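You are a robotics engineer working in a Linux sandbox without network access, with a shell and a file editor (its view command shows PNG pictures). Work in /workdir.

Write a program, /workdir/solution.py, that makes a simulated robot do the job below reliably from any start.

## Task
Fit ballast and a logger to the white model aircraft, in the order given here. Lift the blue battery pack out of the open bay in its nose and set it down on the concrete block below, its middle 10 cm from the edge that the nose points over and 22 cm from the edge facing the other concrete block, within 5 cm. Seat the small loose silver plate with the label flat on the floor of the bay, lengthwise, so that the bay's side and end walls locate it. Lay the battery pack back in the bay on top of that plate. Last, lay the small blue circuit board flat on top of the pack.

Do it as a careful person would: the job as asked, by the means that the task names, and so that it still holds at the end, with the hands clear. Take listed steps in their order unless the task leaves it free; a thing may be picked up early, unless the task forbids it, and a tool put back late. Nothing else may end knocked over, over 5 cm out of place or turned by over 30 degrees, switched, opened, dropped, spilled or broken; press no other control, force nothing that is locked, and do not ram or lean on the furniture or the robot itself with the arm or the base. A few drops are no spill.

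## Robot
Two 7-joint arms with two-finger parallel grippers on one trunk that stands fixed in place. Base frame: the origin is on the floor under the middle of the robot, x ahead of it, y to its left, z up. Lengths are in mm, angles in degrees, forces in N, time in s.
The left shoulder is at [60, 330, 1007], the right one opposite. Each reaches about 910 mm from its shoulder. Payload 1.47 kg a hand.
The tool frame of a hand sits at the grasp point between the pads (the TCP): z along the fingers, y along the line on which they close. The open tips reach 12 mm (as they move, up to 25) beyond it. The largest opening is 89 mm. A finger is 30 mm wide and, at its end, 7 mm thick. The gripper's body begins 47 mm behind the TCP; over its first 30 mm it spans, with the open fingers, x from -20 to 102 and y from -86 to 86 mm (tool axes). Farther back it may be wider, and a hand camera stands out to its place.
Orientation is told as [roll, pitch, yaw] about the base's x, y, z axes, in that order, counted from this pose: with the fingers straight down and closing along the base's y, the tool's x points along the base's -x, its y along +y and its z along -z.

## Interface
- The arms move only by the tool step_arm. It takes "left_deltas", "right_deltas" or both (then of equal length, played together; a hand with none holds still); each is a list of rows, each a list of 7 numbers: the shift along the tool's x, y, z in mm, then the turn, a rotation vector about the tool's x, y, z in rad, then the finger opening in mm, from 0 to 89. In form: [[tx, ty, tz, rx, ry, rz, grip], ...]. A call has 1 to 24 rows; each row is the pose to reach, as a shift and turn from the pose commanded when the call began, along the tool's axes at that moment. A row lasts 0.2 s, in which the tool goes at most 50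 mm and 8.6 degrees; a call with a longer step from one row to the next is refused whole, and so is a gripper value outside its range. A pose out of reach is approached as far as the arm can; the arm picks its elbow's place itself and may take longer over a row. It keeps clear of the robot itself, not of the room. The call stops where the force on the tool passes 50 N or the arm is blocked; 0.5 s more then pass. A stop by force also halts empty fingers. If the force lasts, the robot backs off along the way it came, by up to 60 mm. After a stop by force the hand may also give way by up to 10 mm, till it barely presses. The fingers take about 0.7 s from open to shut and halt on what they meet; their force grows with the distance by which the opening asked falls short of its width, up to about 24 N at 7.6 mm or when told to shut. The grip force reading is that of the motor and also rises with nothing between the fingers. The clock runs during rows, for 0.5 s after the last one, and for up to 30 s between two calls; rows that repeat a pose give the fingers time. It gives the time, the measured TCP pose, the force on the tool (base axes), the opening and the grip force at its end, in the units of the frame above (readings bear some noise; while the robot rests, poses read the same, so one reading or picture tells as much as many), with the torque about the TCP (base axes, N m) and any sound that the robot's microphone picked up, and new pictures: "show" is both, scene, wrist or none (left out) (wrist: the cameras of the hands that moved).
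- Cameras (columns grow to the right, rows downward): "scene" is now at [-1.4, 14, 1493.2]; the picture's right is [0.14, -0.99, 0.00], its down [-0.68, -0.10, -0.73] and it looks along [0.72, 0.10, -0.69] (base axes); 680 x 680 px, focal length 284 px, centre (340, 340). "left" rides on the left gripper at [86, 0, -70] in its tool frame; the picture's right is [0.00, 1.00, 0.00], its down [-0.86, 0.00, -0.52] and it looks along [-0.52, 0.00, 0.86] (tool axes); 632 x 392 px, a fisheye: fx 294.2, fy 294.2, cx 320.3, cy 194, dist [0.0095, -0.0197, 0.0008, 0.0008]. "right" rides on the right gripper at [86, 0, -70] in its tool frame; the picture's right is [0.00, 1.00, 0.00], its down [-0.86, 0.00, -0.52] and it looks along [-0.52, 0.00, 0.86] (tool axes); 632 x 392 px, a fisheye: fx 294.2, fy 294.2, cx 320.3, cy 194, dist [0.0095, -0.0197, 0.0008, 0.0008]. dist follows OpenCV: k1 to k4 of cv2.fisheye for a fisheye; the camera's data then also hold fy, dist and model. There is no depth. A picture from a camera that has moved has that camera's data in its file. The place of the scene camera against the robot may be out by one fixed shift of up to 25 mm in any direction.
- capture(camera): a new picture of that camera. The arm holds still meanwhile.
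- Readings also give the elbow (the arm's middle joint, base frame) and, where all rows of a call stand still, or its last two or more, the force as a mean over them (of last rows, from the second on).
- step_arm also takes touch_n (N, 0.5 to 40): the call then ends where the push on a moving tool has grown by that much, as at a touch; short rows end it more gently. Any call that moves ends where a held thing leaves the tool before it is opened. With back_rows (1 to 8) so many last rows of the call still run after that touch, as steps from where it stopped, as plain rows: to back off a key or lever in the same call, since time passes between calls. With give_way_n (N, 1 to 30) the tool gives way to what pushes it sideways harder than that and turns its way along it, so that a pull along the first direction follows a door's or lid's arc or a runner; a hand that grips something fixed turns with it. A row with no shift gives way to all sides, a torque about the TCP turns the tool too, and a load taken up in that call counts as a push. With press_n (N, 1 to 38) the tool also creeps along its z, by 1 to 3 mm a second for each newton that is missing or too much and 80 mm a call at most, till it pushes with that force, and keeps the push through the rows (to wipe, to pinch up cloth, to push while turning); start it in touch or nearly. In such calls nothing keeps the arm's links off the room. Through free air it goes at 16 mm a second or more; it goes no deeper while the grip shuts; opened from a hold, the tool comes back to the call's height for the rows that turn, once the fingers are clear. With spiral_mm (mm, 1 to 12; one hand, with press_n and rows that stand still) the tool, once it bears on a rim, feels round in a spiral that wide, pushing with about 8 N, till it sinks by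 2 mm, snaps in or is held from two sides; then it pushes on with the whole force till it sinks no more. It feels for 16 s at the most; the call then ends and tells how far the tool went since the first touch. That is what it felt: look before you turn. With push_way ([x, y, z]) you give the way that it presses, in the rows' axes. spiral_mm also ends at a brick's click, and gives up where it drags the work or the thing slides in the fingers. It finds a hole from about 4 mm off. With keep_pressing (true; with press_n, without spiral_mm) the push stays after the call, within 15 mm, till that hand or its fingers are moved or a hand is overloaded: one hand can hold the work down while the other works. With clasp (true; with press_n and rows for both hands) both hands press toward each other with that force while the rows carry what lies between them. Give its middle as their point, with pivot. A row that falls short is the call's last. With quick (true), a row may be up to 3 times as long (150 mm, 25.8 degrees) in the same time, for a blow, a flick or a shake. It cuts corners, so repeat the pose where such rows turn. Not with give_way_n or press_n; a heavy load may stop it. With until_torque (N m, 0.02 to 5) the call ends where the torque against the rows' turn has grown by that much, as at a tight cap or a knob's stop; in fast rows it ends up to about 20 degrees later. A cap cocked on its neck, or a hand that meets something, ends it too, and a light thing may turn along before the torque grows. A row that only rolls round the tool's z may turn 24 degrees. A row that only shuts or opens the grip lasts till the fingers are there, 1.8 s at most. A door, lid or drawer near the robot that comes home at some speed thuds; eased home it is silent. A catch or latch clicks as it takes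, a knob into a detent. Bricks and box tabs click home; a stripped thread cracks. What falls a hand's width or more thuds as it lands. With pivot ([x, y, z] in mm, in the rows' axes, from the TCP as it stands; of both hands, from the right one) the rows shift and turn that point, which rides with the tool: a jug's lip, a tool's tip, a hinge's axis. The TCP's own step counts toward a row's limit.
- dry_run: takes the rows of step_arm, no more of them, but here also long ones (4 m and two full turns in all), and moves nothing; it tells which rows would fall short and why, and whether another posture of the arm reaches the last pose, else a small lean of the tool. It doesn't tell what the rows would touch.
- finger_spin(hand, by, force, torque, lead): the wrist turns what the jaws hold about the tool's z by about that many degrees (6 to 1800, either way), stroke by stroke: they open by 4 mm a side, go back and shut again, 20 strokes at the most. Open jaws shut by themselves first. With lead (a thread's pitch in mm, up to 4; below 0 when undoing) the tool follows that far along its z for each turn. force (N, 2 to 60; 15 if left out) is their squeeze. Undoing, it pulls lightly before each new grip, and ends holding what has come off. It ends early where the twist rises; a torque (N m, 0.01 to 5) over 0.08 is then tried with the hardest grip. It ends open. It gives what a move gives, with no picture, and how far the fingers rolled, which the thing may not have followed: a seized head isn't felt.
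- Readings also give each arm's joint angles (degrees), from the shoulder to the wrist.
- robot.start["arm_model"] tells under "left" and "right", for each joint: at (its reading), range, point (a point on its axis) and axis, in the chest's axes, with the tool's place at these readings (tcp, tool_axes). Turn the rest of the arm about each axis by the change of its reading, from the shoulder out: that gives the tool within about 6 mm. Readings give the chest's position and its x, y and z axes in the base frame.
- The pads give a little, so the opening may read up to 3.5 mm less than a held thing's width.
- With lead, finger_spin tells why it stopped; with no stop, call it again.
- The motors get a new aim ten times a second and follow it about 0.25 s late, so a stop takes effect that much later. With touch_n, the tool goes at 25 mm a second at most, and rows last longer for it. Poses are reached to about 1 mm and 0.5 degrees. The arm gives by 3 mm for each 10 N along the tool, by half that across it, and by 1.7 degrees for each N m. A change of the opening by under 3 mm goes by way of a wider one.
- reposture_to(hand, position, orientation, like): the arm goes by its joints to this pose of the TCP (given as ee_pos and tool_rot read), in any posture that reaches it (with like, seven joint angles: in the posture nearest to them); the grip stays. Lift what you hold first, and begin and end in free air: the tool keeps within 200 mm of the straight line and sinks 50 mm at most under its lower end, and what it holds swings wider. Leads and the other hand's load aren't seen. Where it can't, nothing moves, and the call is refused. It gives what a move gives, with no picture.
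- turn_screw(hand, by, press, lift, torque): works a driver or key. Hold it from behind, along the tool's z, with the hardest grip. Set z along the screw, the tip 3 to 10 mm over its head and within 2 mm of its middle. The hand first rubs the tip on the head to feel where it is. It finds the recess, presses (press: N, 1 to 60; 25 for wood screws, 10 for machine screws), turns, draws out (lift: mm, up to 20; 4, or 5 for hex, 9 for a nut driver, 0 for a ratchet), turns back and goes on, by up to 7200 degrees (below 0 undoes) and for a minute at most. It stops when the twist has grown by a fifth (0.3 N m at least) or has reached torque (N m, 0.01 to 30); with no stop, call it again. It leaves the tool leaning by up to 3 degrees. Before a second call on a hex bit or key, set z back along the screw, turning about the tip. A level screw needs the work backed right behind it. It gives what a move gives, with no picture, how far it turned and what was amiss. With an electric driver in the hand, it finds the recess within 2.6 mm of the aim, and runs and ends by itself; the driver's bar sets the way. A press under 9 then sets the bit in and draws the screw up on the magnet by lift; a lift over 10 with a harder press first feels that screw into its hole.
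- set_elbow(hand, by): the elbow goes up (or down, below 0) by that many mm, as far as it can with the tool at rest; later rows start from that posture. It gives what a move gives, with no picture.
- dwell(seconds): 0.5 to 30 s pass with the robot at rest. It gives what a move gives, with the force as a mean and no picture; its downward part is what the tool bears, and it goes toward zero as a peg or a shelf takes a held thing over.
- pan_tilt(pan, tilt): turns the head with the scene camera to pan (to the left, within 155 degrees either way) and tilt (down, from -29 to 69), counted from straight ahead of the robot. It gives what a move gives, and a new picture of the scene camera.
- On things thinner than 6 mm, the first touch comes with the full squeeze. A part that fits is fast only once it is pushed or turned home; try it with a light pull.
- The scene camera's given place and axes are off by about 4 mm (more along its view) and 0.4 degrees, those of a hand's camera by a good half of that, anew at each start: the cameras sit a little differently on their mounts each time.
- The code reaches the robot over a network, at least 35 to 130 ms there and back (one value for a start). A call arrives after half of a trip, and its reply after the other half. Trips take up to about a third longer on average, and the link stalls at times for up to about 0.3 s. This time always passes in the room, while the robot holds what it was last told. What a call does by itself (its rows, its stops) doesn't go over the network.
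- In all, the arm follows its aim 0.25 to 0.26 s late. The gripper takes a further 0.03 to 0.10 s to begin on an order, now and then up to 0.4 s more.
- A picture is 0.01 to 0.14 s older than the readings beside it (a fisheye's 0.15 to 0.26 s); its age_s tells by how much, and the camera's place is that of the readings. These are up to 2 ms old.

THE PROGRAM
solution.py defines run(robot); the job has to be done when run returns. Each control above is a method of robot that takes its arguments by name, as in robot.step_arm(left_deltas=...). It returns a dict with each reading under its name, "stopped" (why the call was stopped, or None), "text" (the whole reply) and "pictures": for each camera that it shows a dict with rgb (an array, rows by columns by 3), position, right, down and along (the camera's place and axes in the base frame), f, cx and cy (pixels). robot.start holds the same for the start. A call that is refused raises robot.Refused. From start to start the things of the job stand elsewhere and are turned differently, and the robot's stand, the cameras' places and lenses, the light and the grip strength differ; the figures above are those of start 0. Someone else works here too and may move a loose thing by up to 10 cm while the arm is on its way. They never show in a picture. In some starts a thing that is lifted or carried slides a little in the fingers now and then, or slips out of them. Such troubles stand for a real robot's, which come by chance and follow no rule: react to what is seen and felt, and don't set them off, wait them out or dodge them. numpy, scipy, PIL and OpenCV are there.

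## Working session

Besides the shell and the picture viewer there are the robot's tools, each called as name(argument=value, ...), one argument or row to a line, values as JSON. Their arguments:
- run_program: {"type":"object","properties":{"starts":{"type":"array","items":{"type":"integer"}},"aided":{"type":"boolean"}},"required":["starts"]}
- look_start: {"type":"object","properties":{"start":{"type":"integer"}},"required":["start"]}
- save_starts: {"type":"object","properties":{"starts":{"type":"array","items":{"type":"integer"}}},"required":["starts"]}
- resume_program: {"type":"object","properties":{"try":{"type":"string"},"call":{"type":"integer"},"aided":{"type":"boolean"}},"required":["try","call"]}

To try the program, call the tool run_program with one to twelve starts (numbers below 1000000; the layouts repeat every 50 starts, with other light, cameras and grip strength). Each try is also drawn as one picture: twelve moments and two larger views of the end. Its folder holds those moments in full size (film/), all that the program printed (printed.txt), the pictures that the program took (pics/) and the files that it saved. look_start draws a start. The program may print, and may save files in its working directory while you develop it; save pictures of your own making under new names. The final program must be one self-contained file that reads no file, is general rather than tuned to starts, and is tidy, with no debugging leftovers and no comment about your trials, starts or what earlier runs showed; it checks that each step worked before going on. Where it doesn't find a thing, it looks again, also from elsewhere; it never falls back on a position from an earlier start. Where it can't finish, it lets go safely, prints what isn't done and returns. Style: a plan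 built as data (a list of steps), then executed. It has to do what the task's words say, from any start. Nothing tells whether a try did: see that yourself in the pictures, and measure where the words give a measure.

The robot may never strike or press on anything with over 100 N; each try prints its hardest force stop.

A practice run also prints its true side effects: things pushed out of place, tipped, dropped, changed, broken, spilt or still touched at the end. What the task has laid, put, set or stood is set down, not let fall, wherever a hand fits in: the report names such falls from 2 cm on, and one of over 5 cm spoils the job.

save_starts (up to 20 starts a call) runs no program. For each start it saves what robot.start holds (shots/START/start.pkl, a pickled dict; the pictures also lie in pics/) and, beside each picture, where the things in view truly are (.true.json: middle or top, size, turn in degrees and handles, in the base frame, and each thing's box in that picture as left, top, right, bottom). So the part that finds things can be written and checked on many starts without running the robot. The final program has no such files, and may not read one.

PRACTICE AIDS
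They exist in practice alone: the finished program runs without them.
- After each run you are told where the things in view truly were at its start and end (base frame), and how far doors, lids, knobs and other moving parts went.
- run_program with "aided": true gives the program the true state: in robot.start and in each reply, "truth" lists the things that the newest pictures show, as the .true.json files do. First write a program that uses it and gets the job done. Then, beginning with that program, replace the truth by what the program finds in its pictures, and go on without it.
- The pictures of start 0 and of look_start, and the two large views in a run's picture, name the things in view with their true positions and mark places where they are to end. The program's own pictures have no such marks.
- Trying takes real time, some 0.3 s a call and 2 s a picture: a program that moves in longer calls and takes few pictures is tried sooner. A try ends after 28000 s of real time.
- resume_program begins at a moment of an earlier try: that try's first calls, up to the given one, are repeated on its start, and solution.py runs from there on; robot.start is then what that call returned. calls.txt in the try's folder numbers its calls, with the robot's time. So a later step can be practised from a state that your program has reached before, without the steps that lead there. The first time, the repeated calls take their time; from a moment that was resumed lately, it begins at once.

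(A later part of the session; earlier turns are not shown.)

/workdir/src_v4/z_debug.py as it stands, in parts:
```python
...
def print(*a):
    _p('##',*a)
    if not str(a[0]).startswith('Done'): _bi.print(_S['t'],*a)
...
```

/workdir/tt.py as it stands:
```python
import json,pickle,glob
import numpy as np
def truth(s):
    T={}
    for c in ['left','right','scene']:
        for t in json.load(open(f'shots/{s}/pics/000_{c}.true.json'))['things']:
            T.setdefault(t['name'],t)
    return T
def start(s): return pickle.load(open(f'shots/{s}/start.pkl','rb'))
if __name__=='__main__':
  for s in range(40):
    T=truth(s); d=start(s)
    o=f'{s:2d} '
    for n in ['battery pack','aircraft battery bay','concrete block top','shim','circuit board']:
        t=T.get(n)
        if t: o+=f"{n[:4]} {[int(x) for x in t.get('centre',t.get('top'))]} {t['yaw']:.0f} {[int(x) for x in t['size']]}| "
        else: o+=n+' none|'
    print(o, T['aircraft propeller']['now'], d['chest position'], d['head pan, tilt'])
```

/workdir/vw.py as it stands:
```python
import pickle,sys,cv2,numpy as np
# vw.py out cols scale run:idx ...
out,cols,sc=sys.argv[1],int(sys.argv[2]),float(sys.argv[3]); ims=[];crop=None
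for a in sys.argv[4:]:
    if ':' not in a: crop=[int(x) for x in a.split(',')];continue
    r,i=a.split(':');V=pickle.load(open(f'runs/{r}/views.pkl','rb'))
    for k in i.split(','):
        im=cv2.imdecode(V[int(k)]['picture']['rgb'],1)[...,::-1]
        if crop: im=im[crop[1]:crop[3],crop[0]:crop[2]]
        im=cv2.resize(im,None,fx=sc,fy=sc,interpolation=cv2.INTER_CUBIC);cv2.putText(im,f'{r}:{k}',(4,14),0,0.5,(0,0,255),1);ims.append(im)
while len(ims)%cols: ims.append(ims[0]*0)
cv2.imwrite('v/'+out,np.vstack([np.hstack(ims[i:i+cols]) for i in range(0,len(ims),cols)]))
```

```bash
cd /workdir && cat src/a_geometry.py src/b_models.py src/d_arm.py
```

```text
"""Fit ballast and a logger to the model aircraft.

The left arm does the work. Its elbow is swung inward, so that the forearm passes under the
nose, and it travels between bay and block through a free shaft beside the fuselage. Every
thing is located by the hand camera right before it is gripped, again in the fingers before
it is set down, and once more after it has been let go. What slips from the fingers is found
and picked up again; if it has landed wrong side up, the right hand helps to turn it over.

Lengths are in mm and angles in degrees. Poses are 4 x 4 matrices in the base frame.
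A thing's frame lies in the middle of its underside, with x along its length.
"""
from dataclasses import dataclass, replace
from itertools import product

import cv2
import numpy as np
from numpy.linalg import inv, norm
from scipy.ndimage import map_coordinates
from scipy.optimize import least_squares
from scipy.spatial.transform import Rotation


class Setback(Exception):
    """An attempt went wrong; the step may be tried again."""


class GiveUp(Exception):
    """The job cannot go on."""


# ---------------------------------------------------------------- geometry

def pose(x=0, y=0, z=0, roll=0, pitch=0, yaw=0):
    matrix = np.eye(4)
    if roll or pitch or yaw:
        matrix[:3, :3] = Rotation.from_euler("xyz", [roll, pitch, yaw], degrees=True).as_matrix()
    matrix[:3, 3] = x, y, z
    return matrix


FINGERS_DOWN = pose(pitch=180)


def apply(frame, points):
    return np.asarray(points, float) @ frame[:3, :3].T + frame[:3, 3]


def unit(vectors):
    return vectors / norm(vectors, axis=-1, keepdims=True)


def raised(frame, by):
    return pose(z=by) @ frame


def heading(frame):
    return np.degrees(np.arctan2(frame[1, 0], frame[0, 0]))


def tilt(frame):
    return np.degrees(np.arccos(np.clip(frame[2, 2], -1, 1)))


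def wrap(angle, period=360):
    return (angle + period / 2) % period - period / 2


def difference(start, end):
    """Shift and rotation vector from one pose to another, in the axes of the first."""
    step = inv(start) @ end
    return step[:3, 3], Rotation.from_matrix(step[:3, :3]).as_rotvec()


def advance(start, shift, turn):
    step = pose(*shift)
    step[:3, :3] = Rotation.from_rotvec(turn).as_matrix()
    return start @ step


def waypoints(stops, step, turn_step):
    """Poses along straight moves from the first stop through the others, at least one for each."""
    path = []
    for start, end in zip(stops, stops[1:]):
        shift, turn = difference(start, end)
        count = int(max(norm(shift) / step, np.degrees(norm(turn)) / turn_step)) + 1
        path += [advance(start, shift * part, turn * part) for part in np.arange(1, count + 1) / count]
    return path


def corners(*spans):
    return np.array(list(product(*spans)), float)


def box_distance(points, half):
    """Distance of points from a box round the origin; zero inside it."""
    return norm(np.maximum(np.abs(points) - half, 0), axis=-1)


# ---------------------------------------------------------------- what things look like

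def edge(start, end, outward, channel, sign, spacing=2.5, side=0):
    """Samples of a straight edge. Going outward, the channel rises (1), falls (-1) or either (0).

    It shows on the side toward the camera (1), on the side away from it (-1) or on either (0).
    """
    start, end = np.array(start, float), np.array(end, float)
    count = max(2, int(norm(end - start) / spacing))
    return [(point, unit(end - start), outward, channel, sign, side)
            for point in np.linspace(start, end, count)]


def outline(x0, x1, y0, y1, z, channel, sign, side=0):
    return (edge((x0, y0 + 2, z), (x0, y1 - 2, z), (-1, 0, 0), channel, sign, 1.5, side)
            + edge((x1, y0 + 2, z), (x1, y1 - 2, z), (1, 0, 0), channel, sign, 1.5, side)
            + edge((x0 + 2, y0, z), (x1 - 2, y0, z), (0, -1, 0), channel, sign, side=side)
            + edge((x0 + 2, y1, z), (x1 - 2, y1, z), (0, 1, 0), channel, sign, side=side))


def pattern(half_x, half_y, *patches):
    """A template at 1 px per mm, painted from (x0, x1, y0, y1, value) patches."""
    y, x = np.mgrid[-half_y:half_y + 1, -half_x:half_x + 1]
    image = np.zeros(x.shape, np.float32)
    for x0, x1, y0, y1, value in patches:
        image[(x >= x0) & (x <= x1) & (y >= y0) & (y <= y1)] = value
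    image = cv2.GaussianBlur(image, (0, 0), 1)
    return (image - image.mean()) / image.std()


@dataclass(frozen=True, eq=False)
class Shape:
    """A thing as it is with one of its faces up."""
    size: tuple             # length, width, height
    faces: tuple            # heights at which the camera looks for its pattern
    channel: str            # the channel in which that pattern shows
    pattern: np.ndarray
    edges: list
    tips: float             # how far above its underside the finger tips take it, if they can
    least: float = 1.3      # how well it must suit the picture to be told from other things
    rolls: tuple = ()       # one of these turns about its length brings it right side up


def plain_blue(size, bottom, rounding, **rest):
    """A shape that shows nothing but a blue box, from that height up to its top."""
    x, y, top = size[0] // 2 - rounding, size[1] // 2 - rounding, size[2]
    edges = outline(-x, x, -y, y, top - 1, "tint", -1, -1) + outline(-x, x, -y, y, bottom + 1, "tint", -1, 1)
    return Shape(size, (bottom, top), "blue", pattern(x + 6, y + 6, (-x, x, -y, y, 1)), edges, **rest)


PACK, PLATE, BOARD = "battery pack", "plate", "circuit board"
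PACK_SIZE, PLATE_SIZE, BOARD_SIZE = (70, 30, 22), (60, 30, 4), (60, 40, 9)
PLATE_LABEL = pattern(11, 4, (-10, -7, -2, 2, -0.8), (-3, 9, -2, 1, -1))
PLATE_RIM = outline(-30, 30, -15, 15, 4, "grey", 0)

SHAPES = {                  # right side up, and then as a fall may leave it
    PACK: (
        Shape(PACK_SIZE, (22.3,), "blue",
              pattern(35, 14, (-35, 35, -15, 15, 1), (-24, 29, -10, 10, 0), (-35, -27, -7, 7, -1.2)),
              outline(-24.8, 29.6, -10.75, 10.75, 22.3, "tint", 1), tips=6.5),
        plain_blue(PACK_SIZE, 0, 1, tips=6.5, least=1.5, rolls=(180,)),
        plain_blue((70, 22, 30), 0, 1, tips=10, least=1.5, rolls=(90, 270))),
    PLATE: (
        Shape(PLATE_SIZE, (4,), "grey", PLATE_LABEL, PLATE_RIM + outline(-12, 12, -4.9, 4.9, 4, "grey", 0),
              tips=-8, least=1.4),
        Shape(PLATE_SIZE, (4,), "grey", PLATE_LABEL, PLATE_RIM, tips=-8, least=1.78, rolls=(180,))),
    BOARD: (
        Shape(BOARD_SIZE, (1.6,), "blue",
              pattern(35, 25, (-30, 30, -20, 20, 1), (-8, 8, -8, 8, 0), (-30, -20, -5, 5, 0),
                      (-12, 28, -20, -14, 0), (13, 26, 1, 15, 0.6)),
              edge((-27, 20, 1.6), (27, 20, 1.6), (0, 1, 0), "tint", -1)
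              + edge((-28, -20, 1.6), (-19, -20, 1.6), (0, -1, 0), "tint", -1, 1)
              + edge((30, -9, 1.6), (30, 18, 1.6), (1, 0, 0), "tint", -1)
              + edge((-30, 9, 1.6), (-30, 18, 1.6), (-1, 0, 0), "tint", -1, 1.5)
              + edge((-30, -18, 1.6), (-30, -9, 1.6), (-1, 0, 0), "tint", -1, 1.5), tips=-4),
        plain_blue(BOARD_SIZE, 7, 0, tips=-4, least=1.7, rolls=(180,))),
}

BAY_SIZE = (77, 35, 8.7)

# What the arm has to keep off: the frame and half size of boxes, in the frame of the bay's floor
# (x toward the nose).
OBSTACLES = {
    "propeller": (pose(147, 0, -17), (10, 98, 28)),
    "fuselage": (pose(-220, 0, -15), (380, 33, 36)),
    "wing": (pose(-258, 0, 0), (123, 900, 22)),
    "shaker": (pose(-243, -61, -280, yaw=47), (130, 133, 164)),
    "blower": (pose(-343, 270, -404, yaw=13), (70, 70, 45)),
}
SHAFT = (-30, 160)          # where the hand passes the fuselage, well in over the block

WIDE_OPEN = 89
FINGER_WIDTH = 32
TIP_THICKNESS = 7.5
FINGER_THICKNESS = 14.5     # the room that a finger needs from 7 mm behind its tip on


def tip_length(opening):
    """How far the tips reach beyond the TCP; the fingers swing on links 55 mm long."""
    return np.sqrt(55 ** 2 - (opening / 2 - 9) ** 2) - 30


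def finger_edges(opening):
    """The outline of the wide open fingers as the hand camera sees it, in the tool frame."""
    edges = []
    for side in (1, -1):
        pad = side * opening / 2
        back = pad + side * 7.1
        edges += edge((16, pad + side * 2.8, 10.5), (16, pad + side * 5.6, 10.5), (0, 0, 1), "dark", -1, 0.5)
        edges += edge((10, pad, 11), (-10, pad, 11), (0, 0, 1), "dark", -1, 2)
        edges += edge((-13.6, pad, 6), (-13.6, pad, -20), (-1, 0, 0), "dark", -1, 2)
        edges += edge((16, back, 9), (16, back, 1), (0, side, 0), "dark", -1, 1.3)
    return edges


def hand_boxes(opening):
    """Corners of boxes round the parts of the hand that its camera sees, in the tool frame."""
    tip, pad = tip_length(opening), opening / 2
    boxes = [corners((-20, 40), (-60, 60), (-60, -45))]
    for side in (1, -1):
        boxes.append(corners((-16, 17), (side * pad, side * (pad + 11)), (tip - 45, tip)))
        boxes.append(corners((-16, 20), (side * (pad + 3), side * (pad + 45)), (-60, tip - 32)))
    return boxes


# ---------------------------------------------------------------- the arm

STRAIGHT_ELBOW = 27         # the elbow's angle at full reach


class Arm:
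    """One arm: its readings, its moves, its hand camera and a model that foresees its posture."""

    def __init__(self, robot, side):
        self.robot, self.side, self.reading = robot, side, robot.start
        model, chest = robot.start["arm_model"][side], np.array(robot.start["chest position"])
        self.model_joints, self.limits = np.array(model["at"]), np.array(model["range"])
        self.model_points, self.model_axes = model["point"] + chest, unit(np.array(model["axis"]))
        self.limits[3, 0] = STRAIGHT_ELBOW
        self.model_tool = self.aim = self.tool
        self.opening = WIDE_OPEN
        self.loaded = False
        camera = np.eye(4)
        camera[:3] = np.transpose([robot.start["pictures"][side][key]
                                   for key in ("right", "down", "along", "position")])
        self.mount = advance(pose(), *difference(self.tool, camera))
        self.open_pictures = [robot.start["pictures"][side]]

    @property
    def tool(self):
        return pose(*self.reading[self.side + "_ee_pos"], *self.reading[self.side + "_tool_rot"]) @ FINGERS_DOWN

    @property
    def joints(self):
        return np.array(self.reading[self.side + "_joint angles"], float)

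    @property
    def width(self):
        return self.reading[self.side + "_grip_width"]

    # ---- model

    def chain(self, joints):
        """The tool's pose, and a point on each joint's axis and that axis."""
        turns = Rotation.from_rotvec(self.model_axes * np.radians(joints - self.model_joints)[:, None])
        frame, points, axes = np.eye(4), [], []
        for turn, point, axis in zip(turns.as_matrix(), self.model_points, self.model_axes):
            points.append(apply(frame, point))
            axes.append(frame[:3, :3] @ axis)
            step = pose(*(point - turn @ point))
            step[:3, :3] = turn
            frame = frame @ step
        return frame @ self.model_tool, np.array(points), np.array(axes)

    def solve(self, joints, target):
        """The joints that the least motion brings to the target, or None if it is out of reach."""
        for _ in range(20):
            tool, points, axes = self.chain(joints)
            shift, turn = difference(tool, target)
            miss = np.r_[tool[:3, :3] @ shift / 300, tool[:3, :3] @ turn]
            if norm(miss) < 0.002:
                return joints
            jacobian = np.vstack([np.cross(axes, tool[:3, 3] - points).T / 300, axes.T])
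            change = jacobian.T @ np.linalg.solve(jacobian @ jacobian.T + 1e-4 * np.eye(6), miss)
            joints = joints + np.degrees(change) * min(1, 0.3 / np.abs(change).max())
        return None

    def spheres(self, joints):
        """Centres and radii of spheres that cover the arm from the elbow to the knuckles."""
        tool, points, axes = self.chain(joints)
        elbow, wrist = points[3], points[4]
        forearm = axes[4] * np.sign(axes[4] @ (elbow - wrist))
        hand = apply(tool, [(0, 0, -247), (0, 0, -95), (97, 0, -88), (45, 0, -130), (0, 55, -65), (0, -55, -65)])
        links = [(elbow, elbow + 60 * axes[3], 50),
                 (elbow + 60 * axes[3], wrist + 260 * forearm + 40 * axes[3], 48),
                 (wrist + 260 * forearm, wrist + 110 * forearm, 45),
                 (wrist + 100 * forearm + 35 * axes[5], wrist + 60 * axes[5], 43),
                 (wrist, hand[0], 48), (hand[0], hand[1], 48), (hand[2], hand[3], 28), (hand[4], hand[5], 24)]
        return (np.vstack([np.linspace(start, end, 5) for start, end, _ in links]),
                np.repeat([radius for _, _, radius in links], 5))

    def joint_room(self, joints):
        """How far elbow and wrist are from their limits; the arm itself steers clear of the others."""
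        return np.minimum(joints - self.limits[:, 0], self.limits[:, 1] - joints)[3:].min()

    def postures(self, stops):
        """Foresee the joints along straight moves through the stops; ends with None if out of reach."""
        joints = self.joints
        for tool in waypoints([self.aim, *stops], 50, 15):
            joints = self.solve(joints, tool)
            yield joints
            if joints is None:
                return

    # ---- moves

    def move(self, *stops, step=42, opening=None, wait=0, **options):
        """Go straight through the stops at step mm a row. Returns whether a touch ended the move."""
        self.opening = self.opening if opening is None else opening
        stops = stops or [self.aim]
        path = waypoints([self.aim, *stops], step, 8) + [stops[-1]] * wait
        for first in range(0, len(path), 24):
            part = path[first:first + 24]
            rows = [[*np.concatenate(difference(self.aim, tool)).tolist(), float(self.opening)] for tool in part]
            self.reading = self.robot.step_arm(**{self.side + "_deltas": rows}, **options)
            trouble = self.reading["stopped"]
            if not trouble and norm((part[-1] - self.tool)[:3, 3]) > 20:
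                trouble = "the arm fell short"
            # The next rows count from the commanded pose, which lies between the asked and the measured one.
            shift, turn = difference(self.tool, part[-1])
            self.aim = self.tool if trouble else advance(self.tool, shift / 2, turn / 2)
            if self.loaded and self.width < 1.5:
                self.loaded = False
                raise Setback("the load slipped out of the fingers")
            if trouble and "touch_n" in options and "as was asked" in trouble:
                return True
            if trouble:
                raise Setback(trouble)
        return False

    def feel(self, target, above, below):
        """Come down slowly on the target. Returns how far above it something was touched, or None."""
        self.move(raised(target, above), step=12, wait=1)
        if self.move(raised(target, -below), step=1.5, touch_n=3):
            return self.tool[2, 3] - target[2, 3]
        return None

    def grasp(self, width, slack=3.5):
        """Shut the fingers on something of that width; they open again if it isn't there."""
        before = self.opening
        self.move(opening=0, wait=1)
        self.loaded = abs(self.width - width) < slack
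        if not self.loaded:
            self.move(opening=before, wait=1)
            raise Setback("the fingers missed")

    def release(self, gap):
        self.loaded = False
        self.move(opening=min(self.width + 2 * gap, WIDE_OPEN), wait=2)

    def reposture(self, target, like):
        angles = Rotation.from_matrix((target @ FINGERS_DOWN)[:3, :3]).as_euler("xyz", degrees=True)
        self.reading = self.robot.reposture_to(hand=self.side, position=target[:3, 3].tolist(),
                                               orientation=angles.tolist(), like=list(like))
        self.aim = self.tool
        if self.reading["stopped"]:
            raise Setback(self.reading["stopped"])

    def lower_elbow(self, like):
        """The elbow creeps upward as the arm moves about; bring it back near the given posture."""
        wanted = self.solve(np.array(like, float), self.tool)
        if wanted is None:
            return
        excess = self.reading[self.side + "_elbow"][2] - self.chain(wanted)[1][3, 2]
        if excess > 70:
            self.reading = self.robot.set_elbow(hand=self.side, by=float(30 - excess))
            self.aim = self.tool

    # ---- camera

    def look(self):
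        """A picture taken once the arm is still. What the hand hides counts as out of sight."""
        self.move(wait=1, show="wrist")
        picture = self.reading["pictures"][self.side]
        if self.opening == WIDE_OPEN:
            self.open_pictures.append(picture)
        hidden = [apply(self.tool, box) for box in hand_boxes(self.width)]
        return View(picture, self.tool @ self.mount, hidden)

    def calibrate(self):
        """Find how the camera sits on the hand from where its pictures show the open fingers."""
        mean = dict(self.open_pictures[0], rgb=np.mean([each["rgb"] for each in self.open_pictures], axis=0))
        view, edges = View(mean, self.mount), finger_edges(self.width)
        for shift in sorted(product((0, -4, 4), repeat=3), key=norm):
            fingers, met = fit_edges(view, edges, pose(*shift), (3, 3, 3, 0.3, 0.3, 0.3), reaches=(8, 4, 2, 1))
            if met > 0.7:
                self.mount = inv(fingers) @ self.mount
                return
        raise Setback("the fingers are not clear in the pictures")
```

```bash
cd /workdir && cat src/c_vision.py src/z_debug.py; cat rs.py; cat mock.py; cat mk2.sh; cat build.sh
```

```text
# ---------------------------------------------------------------- seeing

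CLEAR_EDGE = {"tint": 0.02, "grey": 0.02, "dark": 0.05}     # change per px of a distinct edge
CLEAR_MATCH = 1.55                  # how well a shape must suit the picture to be believed in an odd pose
LYING = (5, 5, 4, 0.2, 0.2, 8)      # how far a fit may stray in x, y, z, roll, pitch and yaw
ANYHOW = (6, 6, 15, 6, 6, 8)
ALL_ROUND, EITHER_WAY = range(0, 360, 6), (0, 180)          # headings to try


class View:
    """A picture of a hand camera. Its channels hold brightness, blueness and what is in plain sight."""

    def __init__(self, picture, camera, hidden=()):
        self.picture, self.camera = picture, camera
        rgb = cv2.GaussianBlur(picture["rgb"].astype(np.float32), (0, 0), 0.7)
        grey = rgb.mean(axis=2)
        lit = (grey > 40) & (grey < 235)
        red, blue = rgb[..., 0], rgb[..., 2]
        red = red * np.median(blue[lit] / (red[lit] + 1))
        rows, columns = np.indices(grey.shape)
        sight = np.hypot(columns - picture["cx"], rows - picture["cy"]) < 0.48 * grey.shape[1]
        sight = sight.astype(np.float32)
        for box in hidden:
            cv2.fillConvexPoly(sight, cv2.convexHull(self.project(box).astype(np.int32)), 0)
        self.channels = {"grey": grey / 255, "dark": -np.minimum(grey, 170) / 255,
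                         "blue": (blue - red) / (blue + red + 20), "tint": (blue - red) / 255,
                         "sight": sight}

    def project(self, points):
        x, y, z = np.moveaxis(apply(inv(self.camera), points), -1, 0)
        lens = self.picture
        radius = np.hypot(x, y) + 1e-9
        angle = np.arctan2(radius, z)
        scale = angle * np.polyval([*lens["dist"][::-1], 1], np.minimum(angle, 1.5) ** 2) / radius
        return np.stack([lens["cx"] + lens["f"] * scale * x, lens["cy"] + lens["fy"] * scale * y], -1)

    def flat(self, frame, half, step=1):
        """The channels on the x-y plane of a frame: columns run along x and rows along y."""
        y, x = np.mgrid[-half:half + 1, -half:half + 1] * step
        pixels = self.project(apply(frame, np.stack([x, y, 0 * x], -1))).astype(np.float32)
        return {name: cv2.remap(self.channels[name], pixels, None, cv2.INTER_LINEAR)
                for name in ("grey", "blue", "sight")}


def fit_edges(view, edges, guess, freedom, reaches=(3, 1.5, 1)):
    """Move a model onto the edges in the picture. Returns its pose and the share of edges met."""
    eye, focal = view.camera[:3, 3], view.picture["f"]
    local_eye = apply(inv(guess), eye)
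    showing = [(point, tangent, outward, channel, sign) for point, tangent, outward, channel, sign, side in edges
               if side * ((local_eye - point) @ outward) >= 0]
    points, tangents, outwards, channels, signs = (np.array(part) for part in zip(*showing))
    change = np.zeros(6)
    for reach in reaches:
        frame = guess @ pose(*change)
        probes = apply(frame, points[:, None] + outwards[:, None] * np.linspace(-reach, reach, 41)[:, None])
        pixels = view.project(probes)
        pitch = norm(pixels[:, 1] - pixels[:, 0], axis=1, keepdims=True)
        slopes = np.zeros(pixels.shape[:2])
        for name in set(channels):
            mine = channels == name
            values = map_coordinates(view.channels[name], pixels[mine].T[::-1], mode="nearest").T
            slopes[mine] = np.gradient(values, axis=1) / pitch[mine] / CLEAR_EDGE[name]
        slopes = np.where(signs[:, None] == 0, np.abs(slopes), slopes * signs[:, None])
        peaks = slopes.argmax(axis=1)
        weights = np.clip(slopes.max(axis=1), 0, 1) * (peaks > 0) * (peaks < 40)
        weights *= map_coordinates(view.channels["sight"], pixels[:, 20].T[::-1], order=0)
        rays = probes[np.arange(len(peaks)), peaks] - eye
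        normals = unit(np.cross(rays, tangents @ frame[:3, :3].T))
        normals *= focal / norm(rays, axis=1, keepdims=True)

        def misses(values):
            return ((apply(guess @ pose(*values), points) - eye) * normals).sum(axis=1)

        def residuals(values):
            miss = misses(values) / 0.5
            return np.r_[weights * np.sign(miss) * np.sqrt(np.log1p(miss ** 2)), values / freedom]

        change = least_squares(residuals, change, x_scale=freedom, max_nfev=25).x
    met = (np.abs(misses(change)) < 1) & (weights > 0.4)
    return guess @ pose(*change), met.mean()


def best_match(maps, score_of, frame, radius, turns, step=1):
    """Turn flat maps about their middle and return the pose and value of the best score."""
    size = len(maps["grey"])
    half = size // 2
    outside = np.hypot(*(np.indices((size, size)) - half)) * step > radius
    best, best_score = frame, -np.inf
    for turn in turns:
        warp = cv2.getRotationMatrix2D((half, half), float(turn), 1)
        scores = score_of({name: cv2.warpAffine(image, warp, (size, size)) for name, image in maps.items()})
        scores[outside] = -1
        _, score, _, (column, row) = cv2.minMaxLoc(scores)
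        if score > best_score:
            best = frame @ pose(yaw=turn) @ pose((column - half) * step, (row - half) * step)
            best_score = score
    return best, best_score


def correlation(image, template, noise):
    size = template.shape[::-1]
    variance = cv2.blur(image * image, size) - cv2.blur(image, size) ** 2
    return cv2.filter2D(image, -1, template / template.size) / np.sqrt(np.abs(variance) + noise ** 2)


def rectangle_score(maps, length, width):
    """How much of a rectangle's outline shows as an edge, whether in brightness or in hue."""
    total = 0
    for axis, across, along in ((1, length, width), (0, width, length)):
        short, long = ((1, 7), (1, along - 3)) if axis else ((7, 1), (along - 3, 1))
        grey, blue = (cv2.blur(np.gradient(maps[name], axis=axis), short) for name in ("grey", "blue"))
        sides = cv2.blur(np.minimum(np.hypot(grey / 0.025, blue / 0.02), 1), long)
        total = total + np.roll(sides, across // 2, axis) + np.roll(sides, -across // 2, axis)
    return total / 4


def likeness(shape, maps):
    """For each place in the maps, how much it looks like the shape: about 1 at best."""
    length, width, _ = shape.size
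    in_sight = cv2.blur(maps["sight"], (length + 1, width + 1))
    if shape.channel == "blue":
        return correlation(maps["blue"], shape.pattern, 0.05) * in_sight
    # Bare metal mirrors the room, so only its label, its outline and its lack of colour count.
    coloured = cv2.blur((np.abs(maps["blue"]) > 0.2).astype(np.float32), (length - 3, width - 3))
    label = correlation(maps["grey"], shape.pattern, 0.015)
    face = 1 - 4 * cv2.dilate(np.abs(label), np.ones((9, 9))) ** 3 if shape.rolls else label
    return (0.5 * face + 0.5 * rectangle_score(maps, length, width) - 2 * coloured) * in_sight


def match(view, shape, guess, radius, freedom, turns):
    """The best pose for a shape within a radius of the guess, and how well it suits: 2 at best."""
    planes = [view.flat(guess @ pose(z=height), int(radius) + 48) for height in shape.faces]
    maps = {name: np.min([plane[name] for plane in planes], axis=0) for name in planes[0]}
    rough, score = best_match(maps, lambda turned: likeness(shape, turned), guess, radius, turns)
    if score < 0.55:
        return rough, score
    frame, met = fit_edges(view, shape.edges, rough, freedom)
    return frame @ pose(yaw=0 if frame[:3, 0] @ guess[:3, 0] > 0 else 180), score + met


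def find(view, shape, guess, radius, freedom, turns=ALL_ROUND, least=1.3, depths=(0,)):
    """The pose of a shape near the guess or at one of the depths under it, or None if it isn't seen there."""
    frame, quality = max((match(view, shape, raised(guess, -depth), radius, freedom, turns) for depth in depths),
                         key=lambda result: result[1])
    return frame if quality > least else None


def recognise(view, shapes, guess, radius, freedom, least=0):
    """Which of a thing's shapes shows near the guess and its pose, or None if it isn't seen there."""
    matches = [(shape, *match(view, shape, guess, radius, freedom, ALL_ROUND)) for shape in shapes]
    good = {quality: (shape, frame) for shape, frame, quality in matches if quality > max(shape.least, least)}
    return good[max(good)] if good else None


def find_from_afar(view, thing):
    """A blue thing at an unknown height: each blue blob is tried at the distance its size tells."""
    blue = cv2.morphologyEx((view.channels["blue"] > 0.13).astype(np.uint8), cv2.MORPH_CLOSE, np.ones((5, 5)))
    lens, shape = view.picture, SHAPES[thing][0]
    for contour in cv2.findContours(blue, cv2.RETR_EXTERNAL, cv2.CHAIN_APPROX_SIMPLE)[0]:
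        (column, row), sides, _ = cv2.minAreaRect(contour)
        if max(sides) < 20:
            continue
        x, y = (column - lens["cx"]) / lens["f"], (row - lens["cy"]) / lens["fy"]
        angle = np.hypot(x, y)
        ray = np.array([x * np.sinc(angle / np.pi), y * np.sinc(angle / np.pi), np.cos(angle)])
        for scale in (1, 0.9, 1.1):
            face = pose(*apply(view.camera, ray * scale * shape.size[0] * lens["f"] / max(sides)))
            found = find(view, shape, raised(face, -shape.faces[0]), 20, (30, 30, 60, 0.2, 0.2, 8))
            if found is not None:
                return found
    return None


def find_block(view, level):
    """The frame of the block's near corner, or None; level lies on its top and heads like the nose.

    The frame's x axis points out over the edge under the nose and its y axis toward the other
    block, so the top lies where both are negative.
    """
    def corner_score(maps):
        shade = np.log(maps["grey"] + 0.05) - 4 * maps["blue"]
        in_sight = cv2.erode(maps["sight"], np.ones((5, 5))) * (np.abs(maps["blue"]) < 0.15)
        fall_y, fall_x = (np.clip(-slope / 0.05, -1, 1) * in_sight for slope in np.gradient(shade))
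        nose_edge = cv2.blur(fall_x, (1, 100), anchor=(0, 99))
        side_edge = cv2.blur(fall_y, (100, 1), anchor=(99, 0))
        return np.minimum(nose_edge, side_edge) / 2 + (nose_edge + side_edge) / 4

    corner, score = best_match(view.flat(level, 175, 3), corner_score, level, 220, range(-40, 41, 2), 3)
    return corner if score > 0.6 else None



# ======== development wrapper
import pickle as _pk, sys as _sys, io as _io, builtins as _bi, traceback as _tb
_LOG=[];_TXT=[];_S={'truth':{},'t':0,'n':0}
def _p(*a): _TXT.append(f"{_S['t']:6.1f} "+' '.join(str(x) for x in a))
def print(*a):
    _p('##',*a)
    if not str(a[0]).startswith('Done'): _bi.print(_S['t'],*a)
def _sh(m): return None if m is None else [round(float(x),1) for x in np.r_[m[:3,3],Rotation.from_matrix(m[:3,:3]).as_euler('xyz',degrees=True)]]
class _Rob:
    def __init__(s,r): s._r=r;s.start=r.start;s.Refused=r.Refused
    def __getattr__(s,n):
        f=getattr(s._r,n)
        def g(**k):
            r=f(**k);_S['t']=r.get('time',_S['t']);_S['n']+=1
            if r.get('pictures'): _S['truth']={t['name']:t for t in r.get('truth',[])}
            h='right' if 'right_deltas' in k or k.get('hand')=='right' else 'left'
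            if h+'_ee_pos' in r:
                _p('   .',_S['n'],h[0],r[h+'_ee_pos'],r[h+'_tool_rot'],'w',r[h+'_grip_width'],r[h+'_grip_force'],'F',r[h+'_contact_force'],[int(x) for x in r[h+'_joint angles']],'T' if 'touch_n' in k else '','PIC' if r.get('pictures') else '',(r['stopped'] or '')[:150].replace('the force on the tool changed by as much as was asked','touch').split('; the commanded')[0],*[l for l in r['text'].split('\n') if 'sound' in l or 'heard' in l or 'microphone' in l])
            return r
        return g
_find,_best,_fit,_fb=find,best_match,fit_edges,find_block
def best_match(*a,**k):
    r=_best(*a,**k);_S['score']=round(r[1],2);return r
def fit_edges(view,edges,*a,**k):
    r=_fit(view,edges,*a,**k);_S['met']=round(r[1],2)
    if edges[0][3]=='dark': _p('calib',_sh(r[0]),_S['met'])
    return r
def find_block(v,l):
    r=_fb(v,l);_p('block',_sh(r),_S['score'],None if r is None else _sh(r@pose(-100,-220)));return r
_rec=recognise;_match=match;_Q=[]
def match(*a):
    _S['met']=None;r=_match(*a);_Q.append((_S['score'],_S['met']));return r
def _rep(view,thing,shape,guess,radius,r):
    t=_S['truth'].get('shim' if thing==PLATE else thing)
    who=_sys._getframe(2).f_code.co_name
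    if who=='spot': who=_sys._getframe(3).f_code.co_name+str(int(radius))
    c=None if r is None else _sh(r@pose(z=shape.size[2]/2)); i=SHAPES[thing].index(shape) if shape else 0
    q=max(_Q,key=lambda q:q[0]+(q[1] or 0)) if who=='check_hold' else _Q[min(i,len(_Q)-1)]
    _p('find',who,'v',getattr(view,'id',None),thing+(f'#{i}' if i else ''),c,'s',q[0],'m',q[1],*(('true',t['centre'],t['yaw'],t['tilt']) if t else ()),*(('ERR',np.round(np.array(c[:3])-t['centre'],1)) if t and c else ()),*([[round(float(a+(b or 0)),2) for a,b in _Q]] if i or r is None else []));_Q.clear()
    if hasattr(view,'id'): _LOG[view.id]['finds'].append((who,thing,guess,radius,(),{},r))
def find(view,shape,guess,radius,*a,**k):
    r=_find(view,shape,guess,radius,*a,**k);_rep(view,[n for n in SHAPES if shape in SHAPES[n]][0],shape,guess,radius,r);return r
def recognise(view,shapes,guess,radius,*a):
    thing=[n for n in SHAPES if shapes[0] in SHAPES[n]][0]
    r=_rec(view,shapes,guess,radius,*a);_rep(view,thing,r and r[0],guess,radius,r and r[1]);return r
_look=Arm.look
def _lk(s,*a,**k):
    v=_look(s,*a,**k);v.id=len(_LOG)
    p=dict(v.picture);p['rgb']=cv2.imencode('.png',p['rgb'])[1]
    _LOG.append(dict(picture=p,camera=v.camera,tool=s.tool,width=s.width,held=a,load=s.loaded or None,truth=_S['truth'],t=_S['t'],finds=[]));return v
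Arm.look=_lk
_cg=Job.choose_grip
def _cgw(s,*a,**k):
    g=_cg(s,*a,**k);_p(replace(g[0],tips=round(float(g[0].tips),1)),[n for n,v in globals().items() if v is g[1]]);return g
Job.choose_grip=_cgw
_feel=Arm.feel
def _fw(s,t,a,b):
    r=_feel(s,t,a,b);_p('feel',_sys._getframe(1).f_code.co_name,_sh(t),'err',None if r is None else round(r,1),'xy',np.round((s.tool-t)[:2,3],1).tolist());return r
Arm.feel=_fw
_run=run
def run(robot):
    try: _run(_Rob(robot))
    except Exception: print(_tb.format_exc())
    open('log.txt','w').write('\n'.join(_TXT)+'\n');_pk.dump(_LOG,open('views.pkl','wb'))
# rs.py RUN firststep [laststep] : build solution.py that goes on from a resumed moment with the knowledge of that run
import sys,pickle,re,os,numpy as np,tt
from clean import *
run,first=sys.argv[1],int(sys.argv[2]); last=int(sys.argv[3]) if len(sys.argv)>3 else 99
st=int(run.split('start')[1]); S=tt.start(st)
V=pickle.load(open(f'runs/{run}/views.pkl','rb')); mount=inv(V[3]['tool'])@V[3]['camera']
bay=levelled(V[2]['finds'][0][-1]); bay=bay@pose(yaw=0 if bay[0,0]<0 else 180)
b=eval(re.search(r'block (\[.*?\])',open(f'runs/{run}/log.txt').read()).group(1)); b[2]=549
keep={k:v for k,v in S.items() if k not in('pictures','text','truth')}
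keep['pictures']={s:{k:np.array(S['pictures'][s][k]).tolist() for k in('right','down','along','position')} for s in('left','right')}
os.system('sh build.sh')
open('solution.py','a').write(f'''
from numpy import array
def _run(robot):
    now=robot.start; robot.start={keep!r}
    job=Job(robot); a=job.arm; a.mount=array({mount.tolist()}); a.reading=now; a.aim=a.tool; a.opening=a.width
    h=job.helper; h.reading=robot.step_arm(right_deltas=[[0,0,0,0,0,0,89]]); h.aim=h.tool
    job.seen={{BAY:array({bay.tolist()}),BLOCK:pose(*{b})}}
    for t in SHAPES: job.seen[t]=job.block@pose(-130,-160)
    if {first}>5: job.seen[PLATE]=job.bay
    if {first}>6: job.seen[PACK]=job.bay@pose(z=4)
    for title,action,*args in PLAN[{first}:{last}+1]:
        if not attempt(robot,action,job,*args): print('Not done',title); break
        print('Done',title)
''')
"""Offline kinematic mock: planner coverage without vision or physics."""
import sys,time,collections,numpy as np, clean as C, tt
from clean import *
WHY=collections.Counter(); LOG=[]
class World: pass
W=World()
def freesolve(a,j,t):
    for _ in range(60):
        tool,points,axes=a.chain(j)
        s,tu=difference(tool,t); miss=np.r_[tool[:3,:3]@s/300,tool[:3,:3]@tu]
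        if norm(miss)<0.0005: return j
        J=np.vstack([np.cross(axes,tool[:3,3]-points).T/300,axes.T])
        c=J.T@np.linalg.solve(J@J.T+1e-4*np.eye(6),miss); j=j+np.degrees(c)*min(1,.1/abs(c).max())
    LOG.append('  !! out of reach'); return j
class Rob:
    class Refused(Exception): pass
    def __init__(s,st):
        s.start=tt.start(st); s.a=Arm(s,'left'); s.T=s.a.tool; s.j=s.a.joints; s.w=89; s.held=None; s.calls=0
    def rd(s):
        r=dict(s.start); r['left_ee_pos']=s.T[:3,3].tolist(); r['left_tool_rot']=Rotation.from_matrix((s.T@FINGERS_DOWN)[:3,:3]).as_euler('xyz',degrees=True).tolist()
        r['left_joint angles']=s.j.tolist(); r['left_grip_width']=s.w; r['stopped']=None; r['left_elbow']=s.a.chain(s.j)[1][3]; return r
    def step_arm(s,left_deltas=None,right_deltas=None,**k):
        s.calls+=1
        if right_deltas:
            r=s.rd(); r['right_ee_pos']=RIGHT_REST[:3,3].tolist(); return r
        T0=s.T
        for row in left_deltas:
            s.T=advance(T0,row[:3],row[3:6]); s.j=freesolve(s.a,s.j,s.T)
            W.j4=min(W.j4,s.j[3])
            if BAY in W.job.seen: W.cl=min(W.cl,_cl(W.job,s.j))
        if s.held: W.at[s.held[0]]=s.T@s.held[1]
        g=left_deltas[-1][6]
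        if g==0 and not s.held:
            s.w=0
            for th,f in W.at.items():
                L=inv(s.T)@f
                if th is W.target and norm(L[:2,3])<20 and abs(L[2,3])<40 and W.open: s.held=(th,L); s.w=W.sh[th].size[1] if abs(L[1,1])>.7 else W.sh[th].size[0]
        elif g>0:
            if s.held:
                th=s.held[0]; f=levelled(W.at[th]); z=f[2,3]
                f[2,3]=min((550,572,994,998,1020) if th is not PLATE else (550,572,994),key=lambda h:abs(h-z)); W.at[th]=f
            s.held=None; s.w=g
        W.open=g>0
        return s.rd()
    def set_elbow(s,hand,by):
        k=freesolve(s.a,np.array(ELBOW_INWARD,float),s.T); s.j=freesolve(s.a,s.j+(k-s.j)*by/(by-30),s.T); return s.rd()
    def reposture_to(s,hand,position,orientation,like):
        s.T=pose(*position,*orientation)@FINGERS_DOWN; s.j=freesolve(s.a,np.array(like,float),s.T); return s.rd()
class V: channels={'sight':np.zeros(1)}
C.Arm.look=lambda s,*a,**k:V()
C.Arm.calibrate=lambda s:None
def feel(s,t,a,b,*x,**k):
    s.move(t); return 0 if b else None
C.Arm.feel=feel
def fnd(view,th,guess,radius,*a,**k):
    f=W.at[th]
    return f.copy() if norm((f-guess)[:2,3])<=radius and abs((f-guess)[2,3])<15 else None
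C.find=lambda v,sh,*a,**k:fnd(v,[n for n in SHAPES if sh in SHAPES[n]][0],*a)
def rec(v,shs,*a):
    th=[n for n in SHAPES if shs[0] in SHAPES[n]][0]
    f=fnd(v,th,*a); return None if f is None else (W.sh[th],f)
C.recognise=rec
C.find_from_afar=lambda v,th:W.at[th].copy()
C.find_block=lambda v,l:W.block.copy()
def nc(s,v):
    y,x=np.mgrid[-GRID[0]:GRID[0]+1,-GRID[0]:GRID[0]+1]*GRID[1]
    P=np.stack([x,y,0*x],-1)
    ply=(y+198+(x+240)*.68<0)&(y+262+(x+240)*.68>0)&(x<-10)&(x>-330)
    s.clutter=ply|(box_distance(apply(inv(W.bolt),P),(16,3,1))==0)
C.Job.note_clutter=nc
_cl=C.Job.leeway
_cv=C.Job.can_visit
def cv(s,*t,**k):
    r=_cv(s,*t,**k)
    if not r and VERB>1:
        why='swing'
        stops=[x for leg in zip((s.arm.aim,*t),t) for x in s.route(*leg)]; j=s.arm.joints
        for T in waypoints([s.arm.aim,*stops],50,15):
            j=freesolve(s.arm,j,T); c,rad=s.arm.spheres(j)
            d={n:(box_distance(apply(inv(s.bay@f),c),h)-rad) for n,(f,h) in OBSTACLES.items()}
            n=min(d,key=lambda n:d[n].min())
            if d[n].min()<LEEWAY or s.arm.joint_room(j)<LEEWAY: why=f'{n} {d[n].min():.0f} link {d[n].argmin()/5} at {np.round(T[:3,3])} sw {s.swing(T):.0f} {np.round(j)}'; break
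        LOG.append(f'     no {len(t)} {why}')
    return r
C.Job.can_visit=cv
_cg=C.Job.choose_grip
def cg(s,th,*a,**k):
    W.target=th;t=time.process_time()
    try: g=_cg(s,th,*a,**k)
    finally: W.cpu=max(W.cpu,time.process_time()-t)
    q=g[0]; LOG.append(f"{th[:2]}({q.turn},{q.lean},{q.shift},{q.gap})>"+''.join(n[:6] for n,v in vars(C).items() if v is g[1])); return g
C.Job.choose_grip=cg
C.print=lambda *a: None if a[0].startswith('Done') else LOG.append('['+' '.join(map(str,a))[:50]+']')
_in=C.Job.__init__
def ini(s,r): _in(s,r); W.job=s
C.Job.__init__=ini
def free(th,f):
    L=inv(W.block)@f; P=apply(L,footprint(W.sh[th]))
    if (P[:,:2]>-5).any() or (P[:,1]+190+(P[:,0]+240)*.68<0).any(): return False
    if box_distance(apply(inv(W.bolt),P),(16,3,9)).min()<6: return False
    return all(box_distance(apply(inv(g)@W.block,P),np.divide(W.sh[o].size,2)).min()>6 for o,g in W.at.items() if o is not th)
_hv=C.Job.hover
def hv(s,th,*a,**k):
    if W.shove is th and W.at[th][2,3]<560:
        W.shove=None
        for _ in range(100):
            an=W.rng.uniform(0,6.28);d=W.rng.uniform(50,100); f=pose(d*np.cos(an),d*np.sin(an))@W.at[th]
            if free(th,f): W.at[th]=f; LOG.append(f'shove{np.round((inv(W.block)@f)[:2,3])}'); break
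    return _hv(s,th,*a,**k)
C.Job.hover=hv
def go(st,seed=0):
    T=tt.truth(st); LOG.clear(); W.rng=np.random.default_rng(st+1000*seed)
    b=T['aircraft battery bay']['top']; W.block=pose(b[0]-13,b[1]-46,550,yaw=134)@pose(100,220)
    W.sh={n:v[0] for n,v in SHAPES.items()}; W.bolt=pose(-97,-159,yaw=-25)
    W.at={PACK:pose(*b,yaw=146)}
    for n,th in(('shim',PLATE),('circuit board',BOARD)): W.at[th]=pose(*T[n]['centre'][:2],550,yaw=T[n]['yaw'])
    W.j4=W.cl=999;W.cpu=0;W.target=None;W.open=True;W.shove=(PLATE,PACK,BOARD)[seed%3] if seed else None
    r=Rob(st); C.run(r)
    print('FAIL' if any('Not done' in l for l in LOG) else 'ok  ',st,seed,[int(x) for x in b[:2]],f'j4 {W.j4:.0f} cl {W.cl:.0f} cpu {W.cpu:.1f}',('\n' if VERB>1 else ' ').join(LOG if VERB>1 else list(dict.fromkeys(LOG))),flush=True)
VERB=1
if __name__=='__main__':
    VERB=int(sys.argv[1])
    for seed in eval(sys.argv[3]) if len(sys.argv)>3 else [0]:
        for st in eval(sys.argv[2]): go(st,seed)
export OMP_NUM_THREADS=1; python3 mock.py 1 "range(0,20)" "$1" > v/m1.txt 2>&1 &  python3 mock.py 1 "range(20,40)" "$1" > v/m2.txt 2>&1; wait; cat v/m1.txt v/m2.txt > v/m.txt
cat src/[a-e]_*.py > clean.py
if [ "$1" = clean ]; then cp clean.py solution.py; else cat clean.py src/z_debug.py $1 > solution.py; fi
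python3 -c "import solution"
```

```bash
cd /workdir && python3 vw.py a.png 2 1.2 032_start258:9,17,19,20 && grep -n "side effect\|true\|Side" -i runs/032_start258/printed.txt | head; ls runs/032_start258; python3 - <<'E'
import tt
for k,v in tt.truth(258).items(): print(k,{a:b for a,b in v.items() if a in('centre','top','size','yaw')})
E
```

```text
calls.txt
film
film.png
log.txt
pics
printed.txt
solution.py
views.pkl
battery pack {'centre': [628.0, 109.0, 1005.0], 'size': [30.0, 70.0, 22.0], 'yaw': -124.0}
concrete block top {'top': [573.0, 21.0, 550.0], 'size': [200.0, 120.0], 'yaw': -135.0}
shim {'centre': [524.0, -6.0, 552.0], 'size': [60.0, 30.0, 4.0], 'yaw': 161.0}
aircraft battery bay {'top': [628.0, 109.0, 994.0], 'size': [35.0, 77.0], 'yaw': -124.0}
circuit board {'centre': [576.0, -70.0, 554.0], 'size': [60.0, 40.0, 9.0], 'yaw': 45.0}
right wing {'centre': [599.0, -360.0, 979.0]}
aircraft propeller {'centre': [509.0, 198.0, 976.0]}
```

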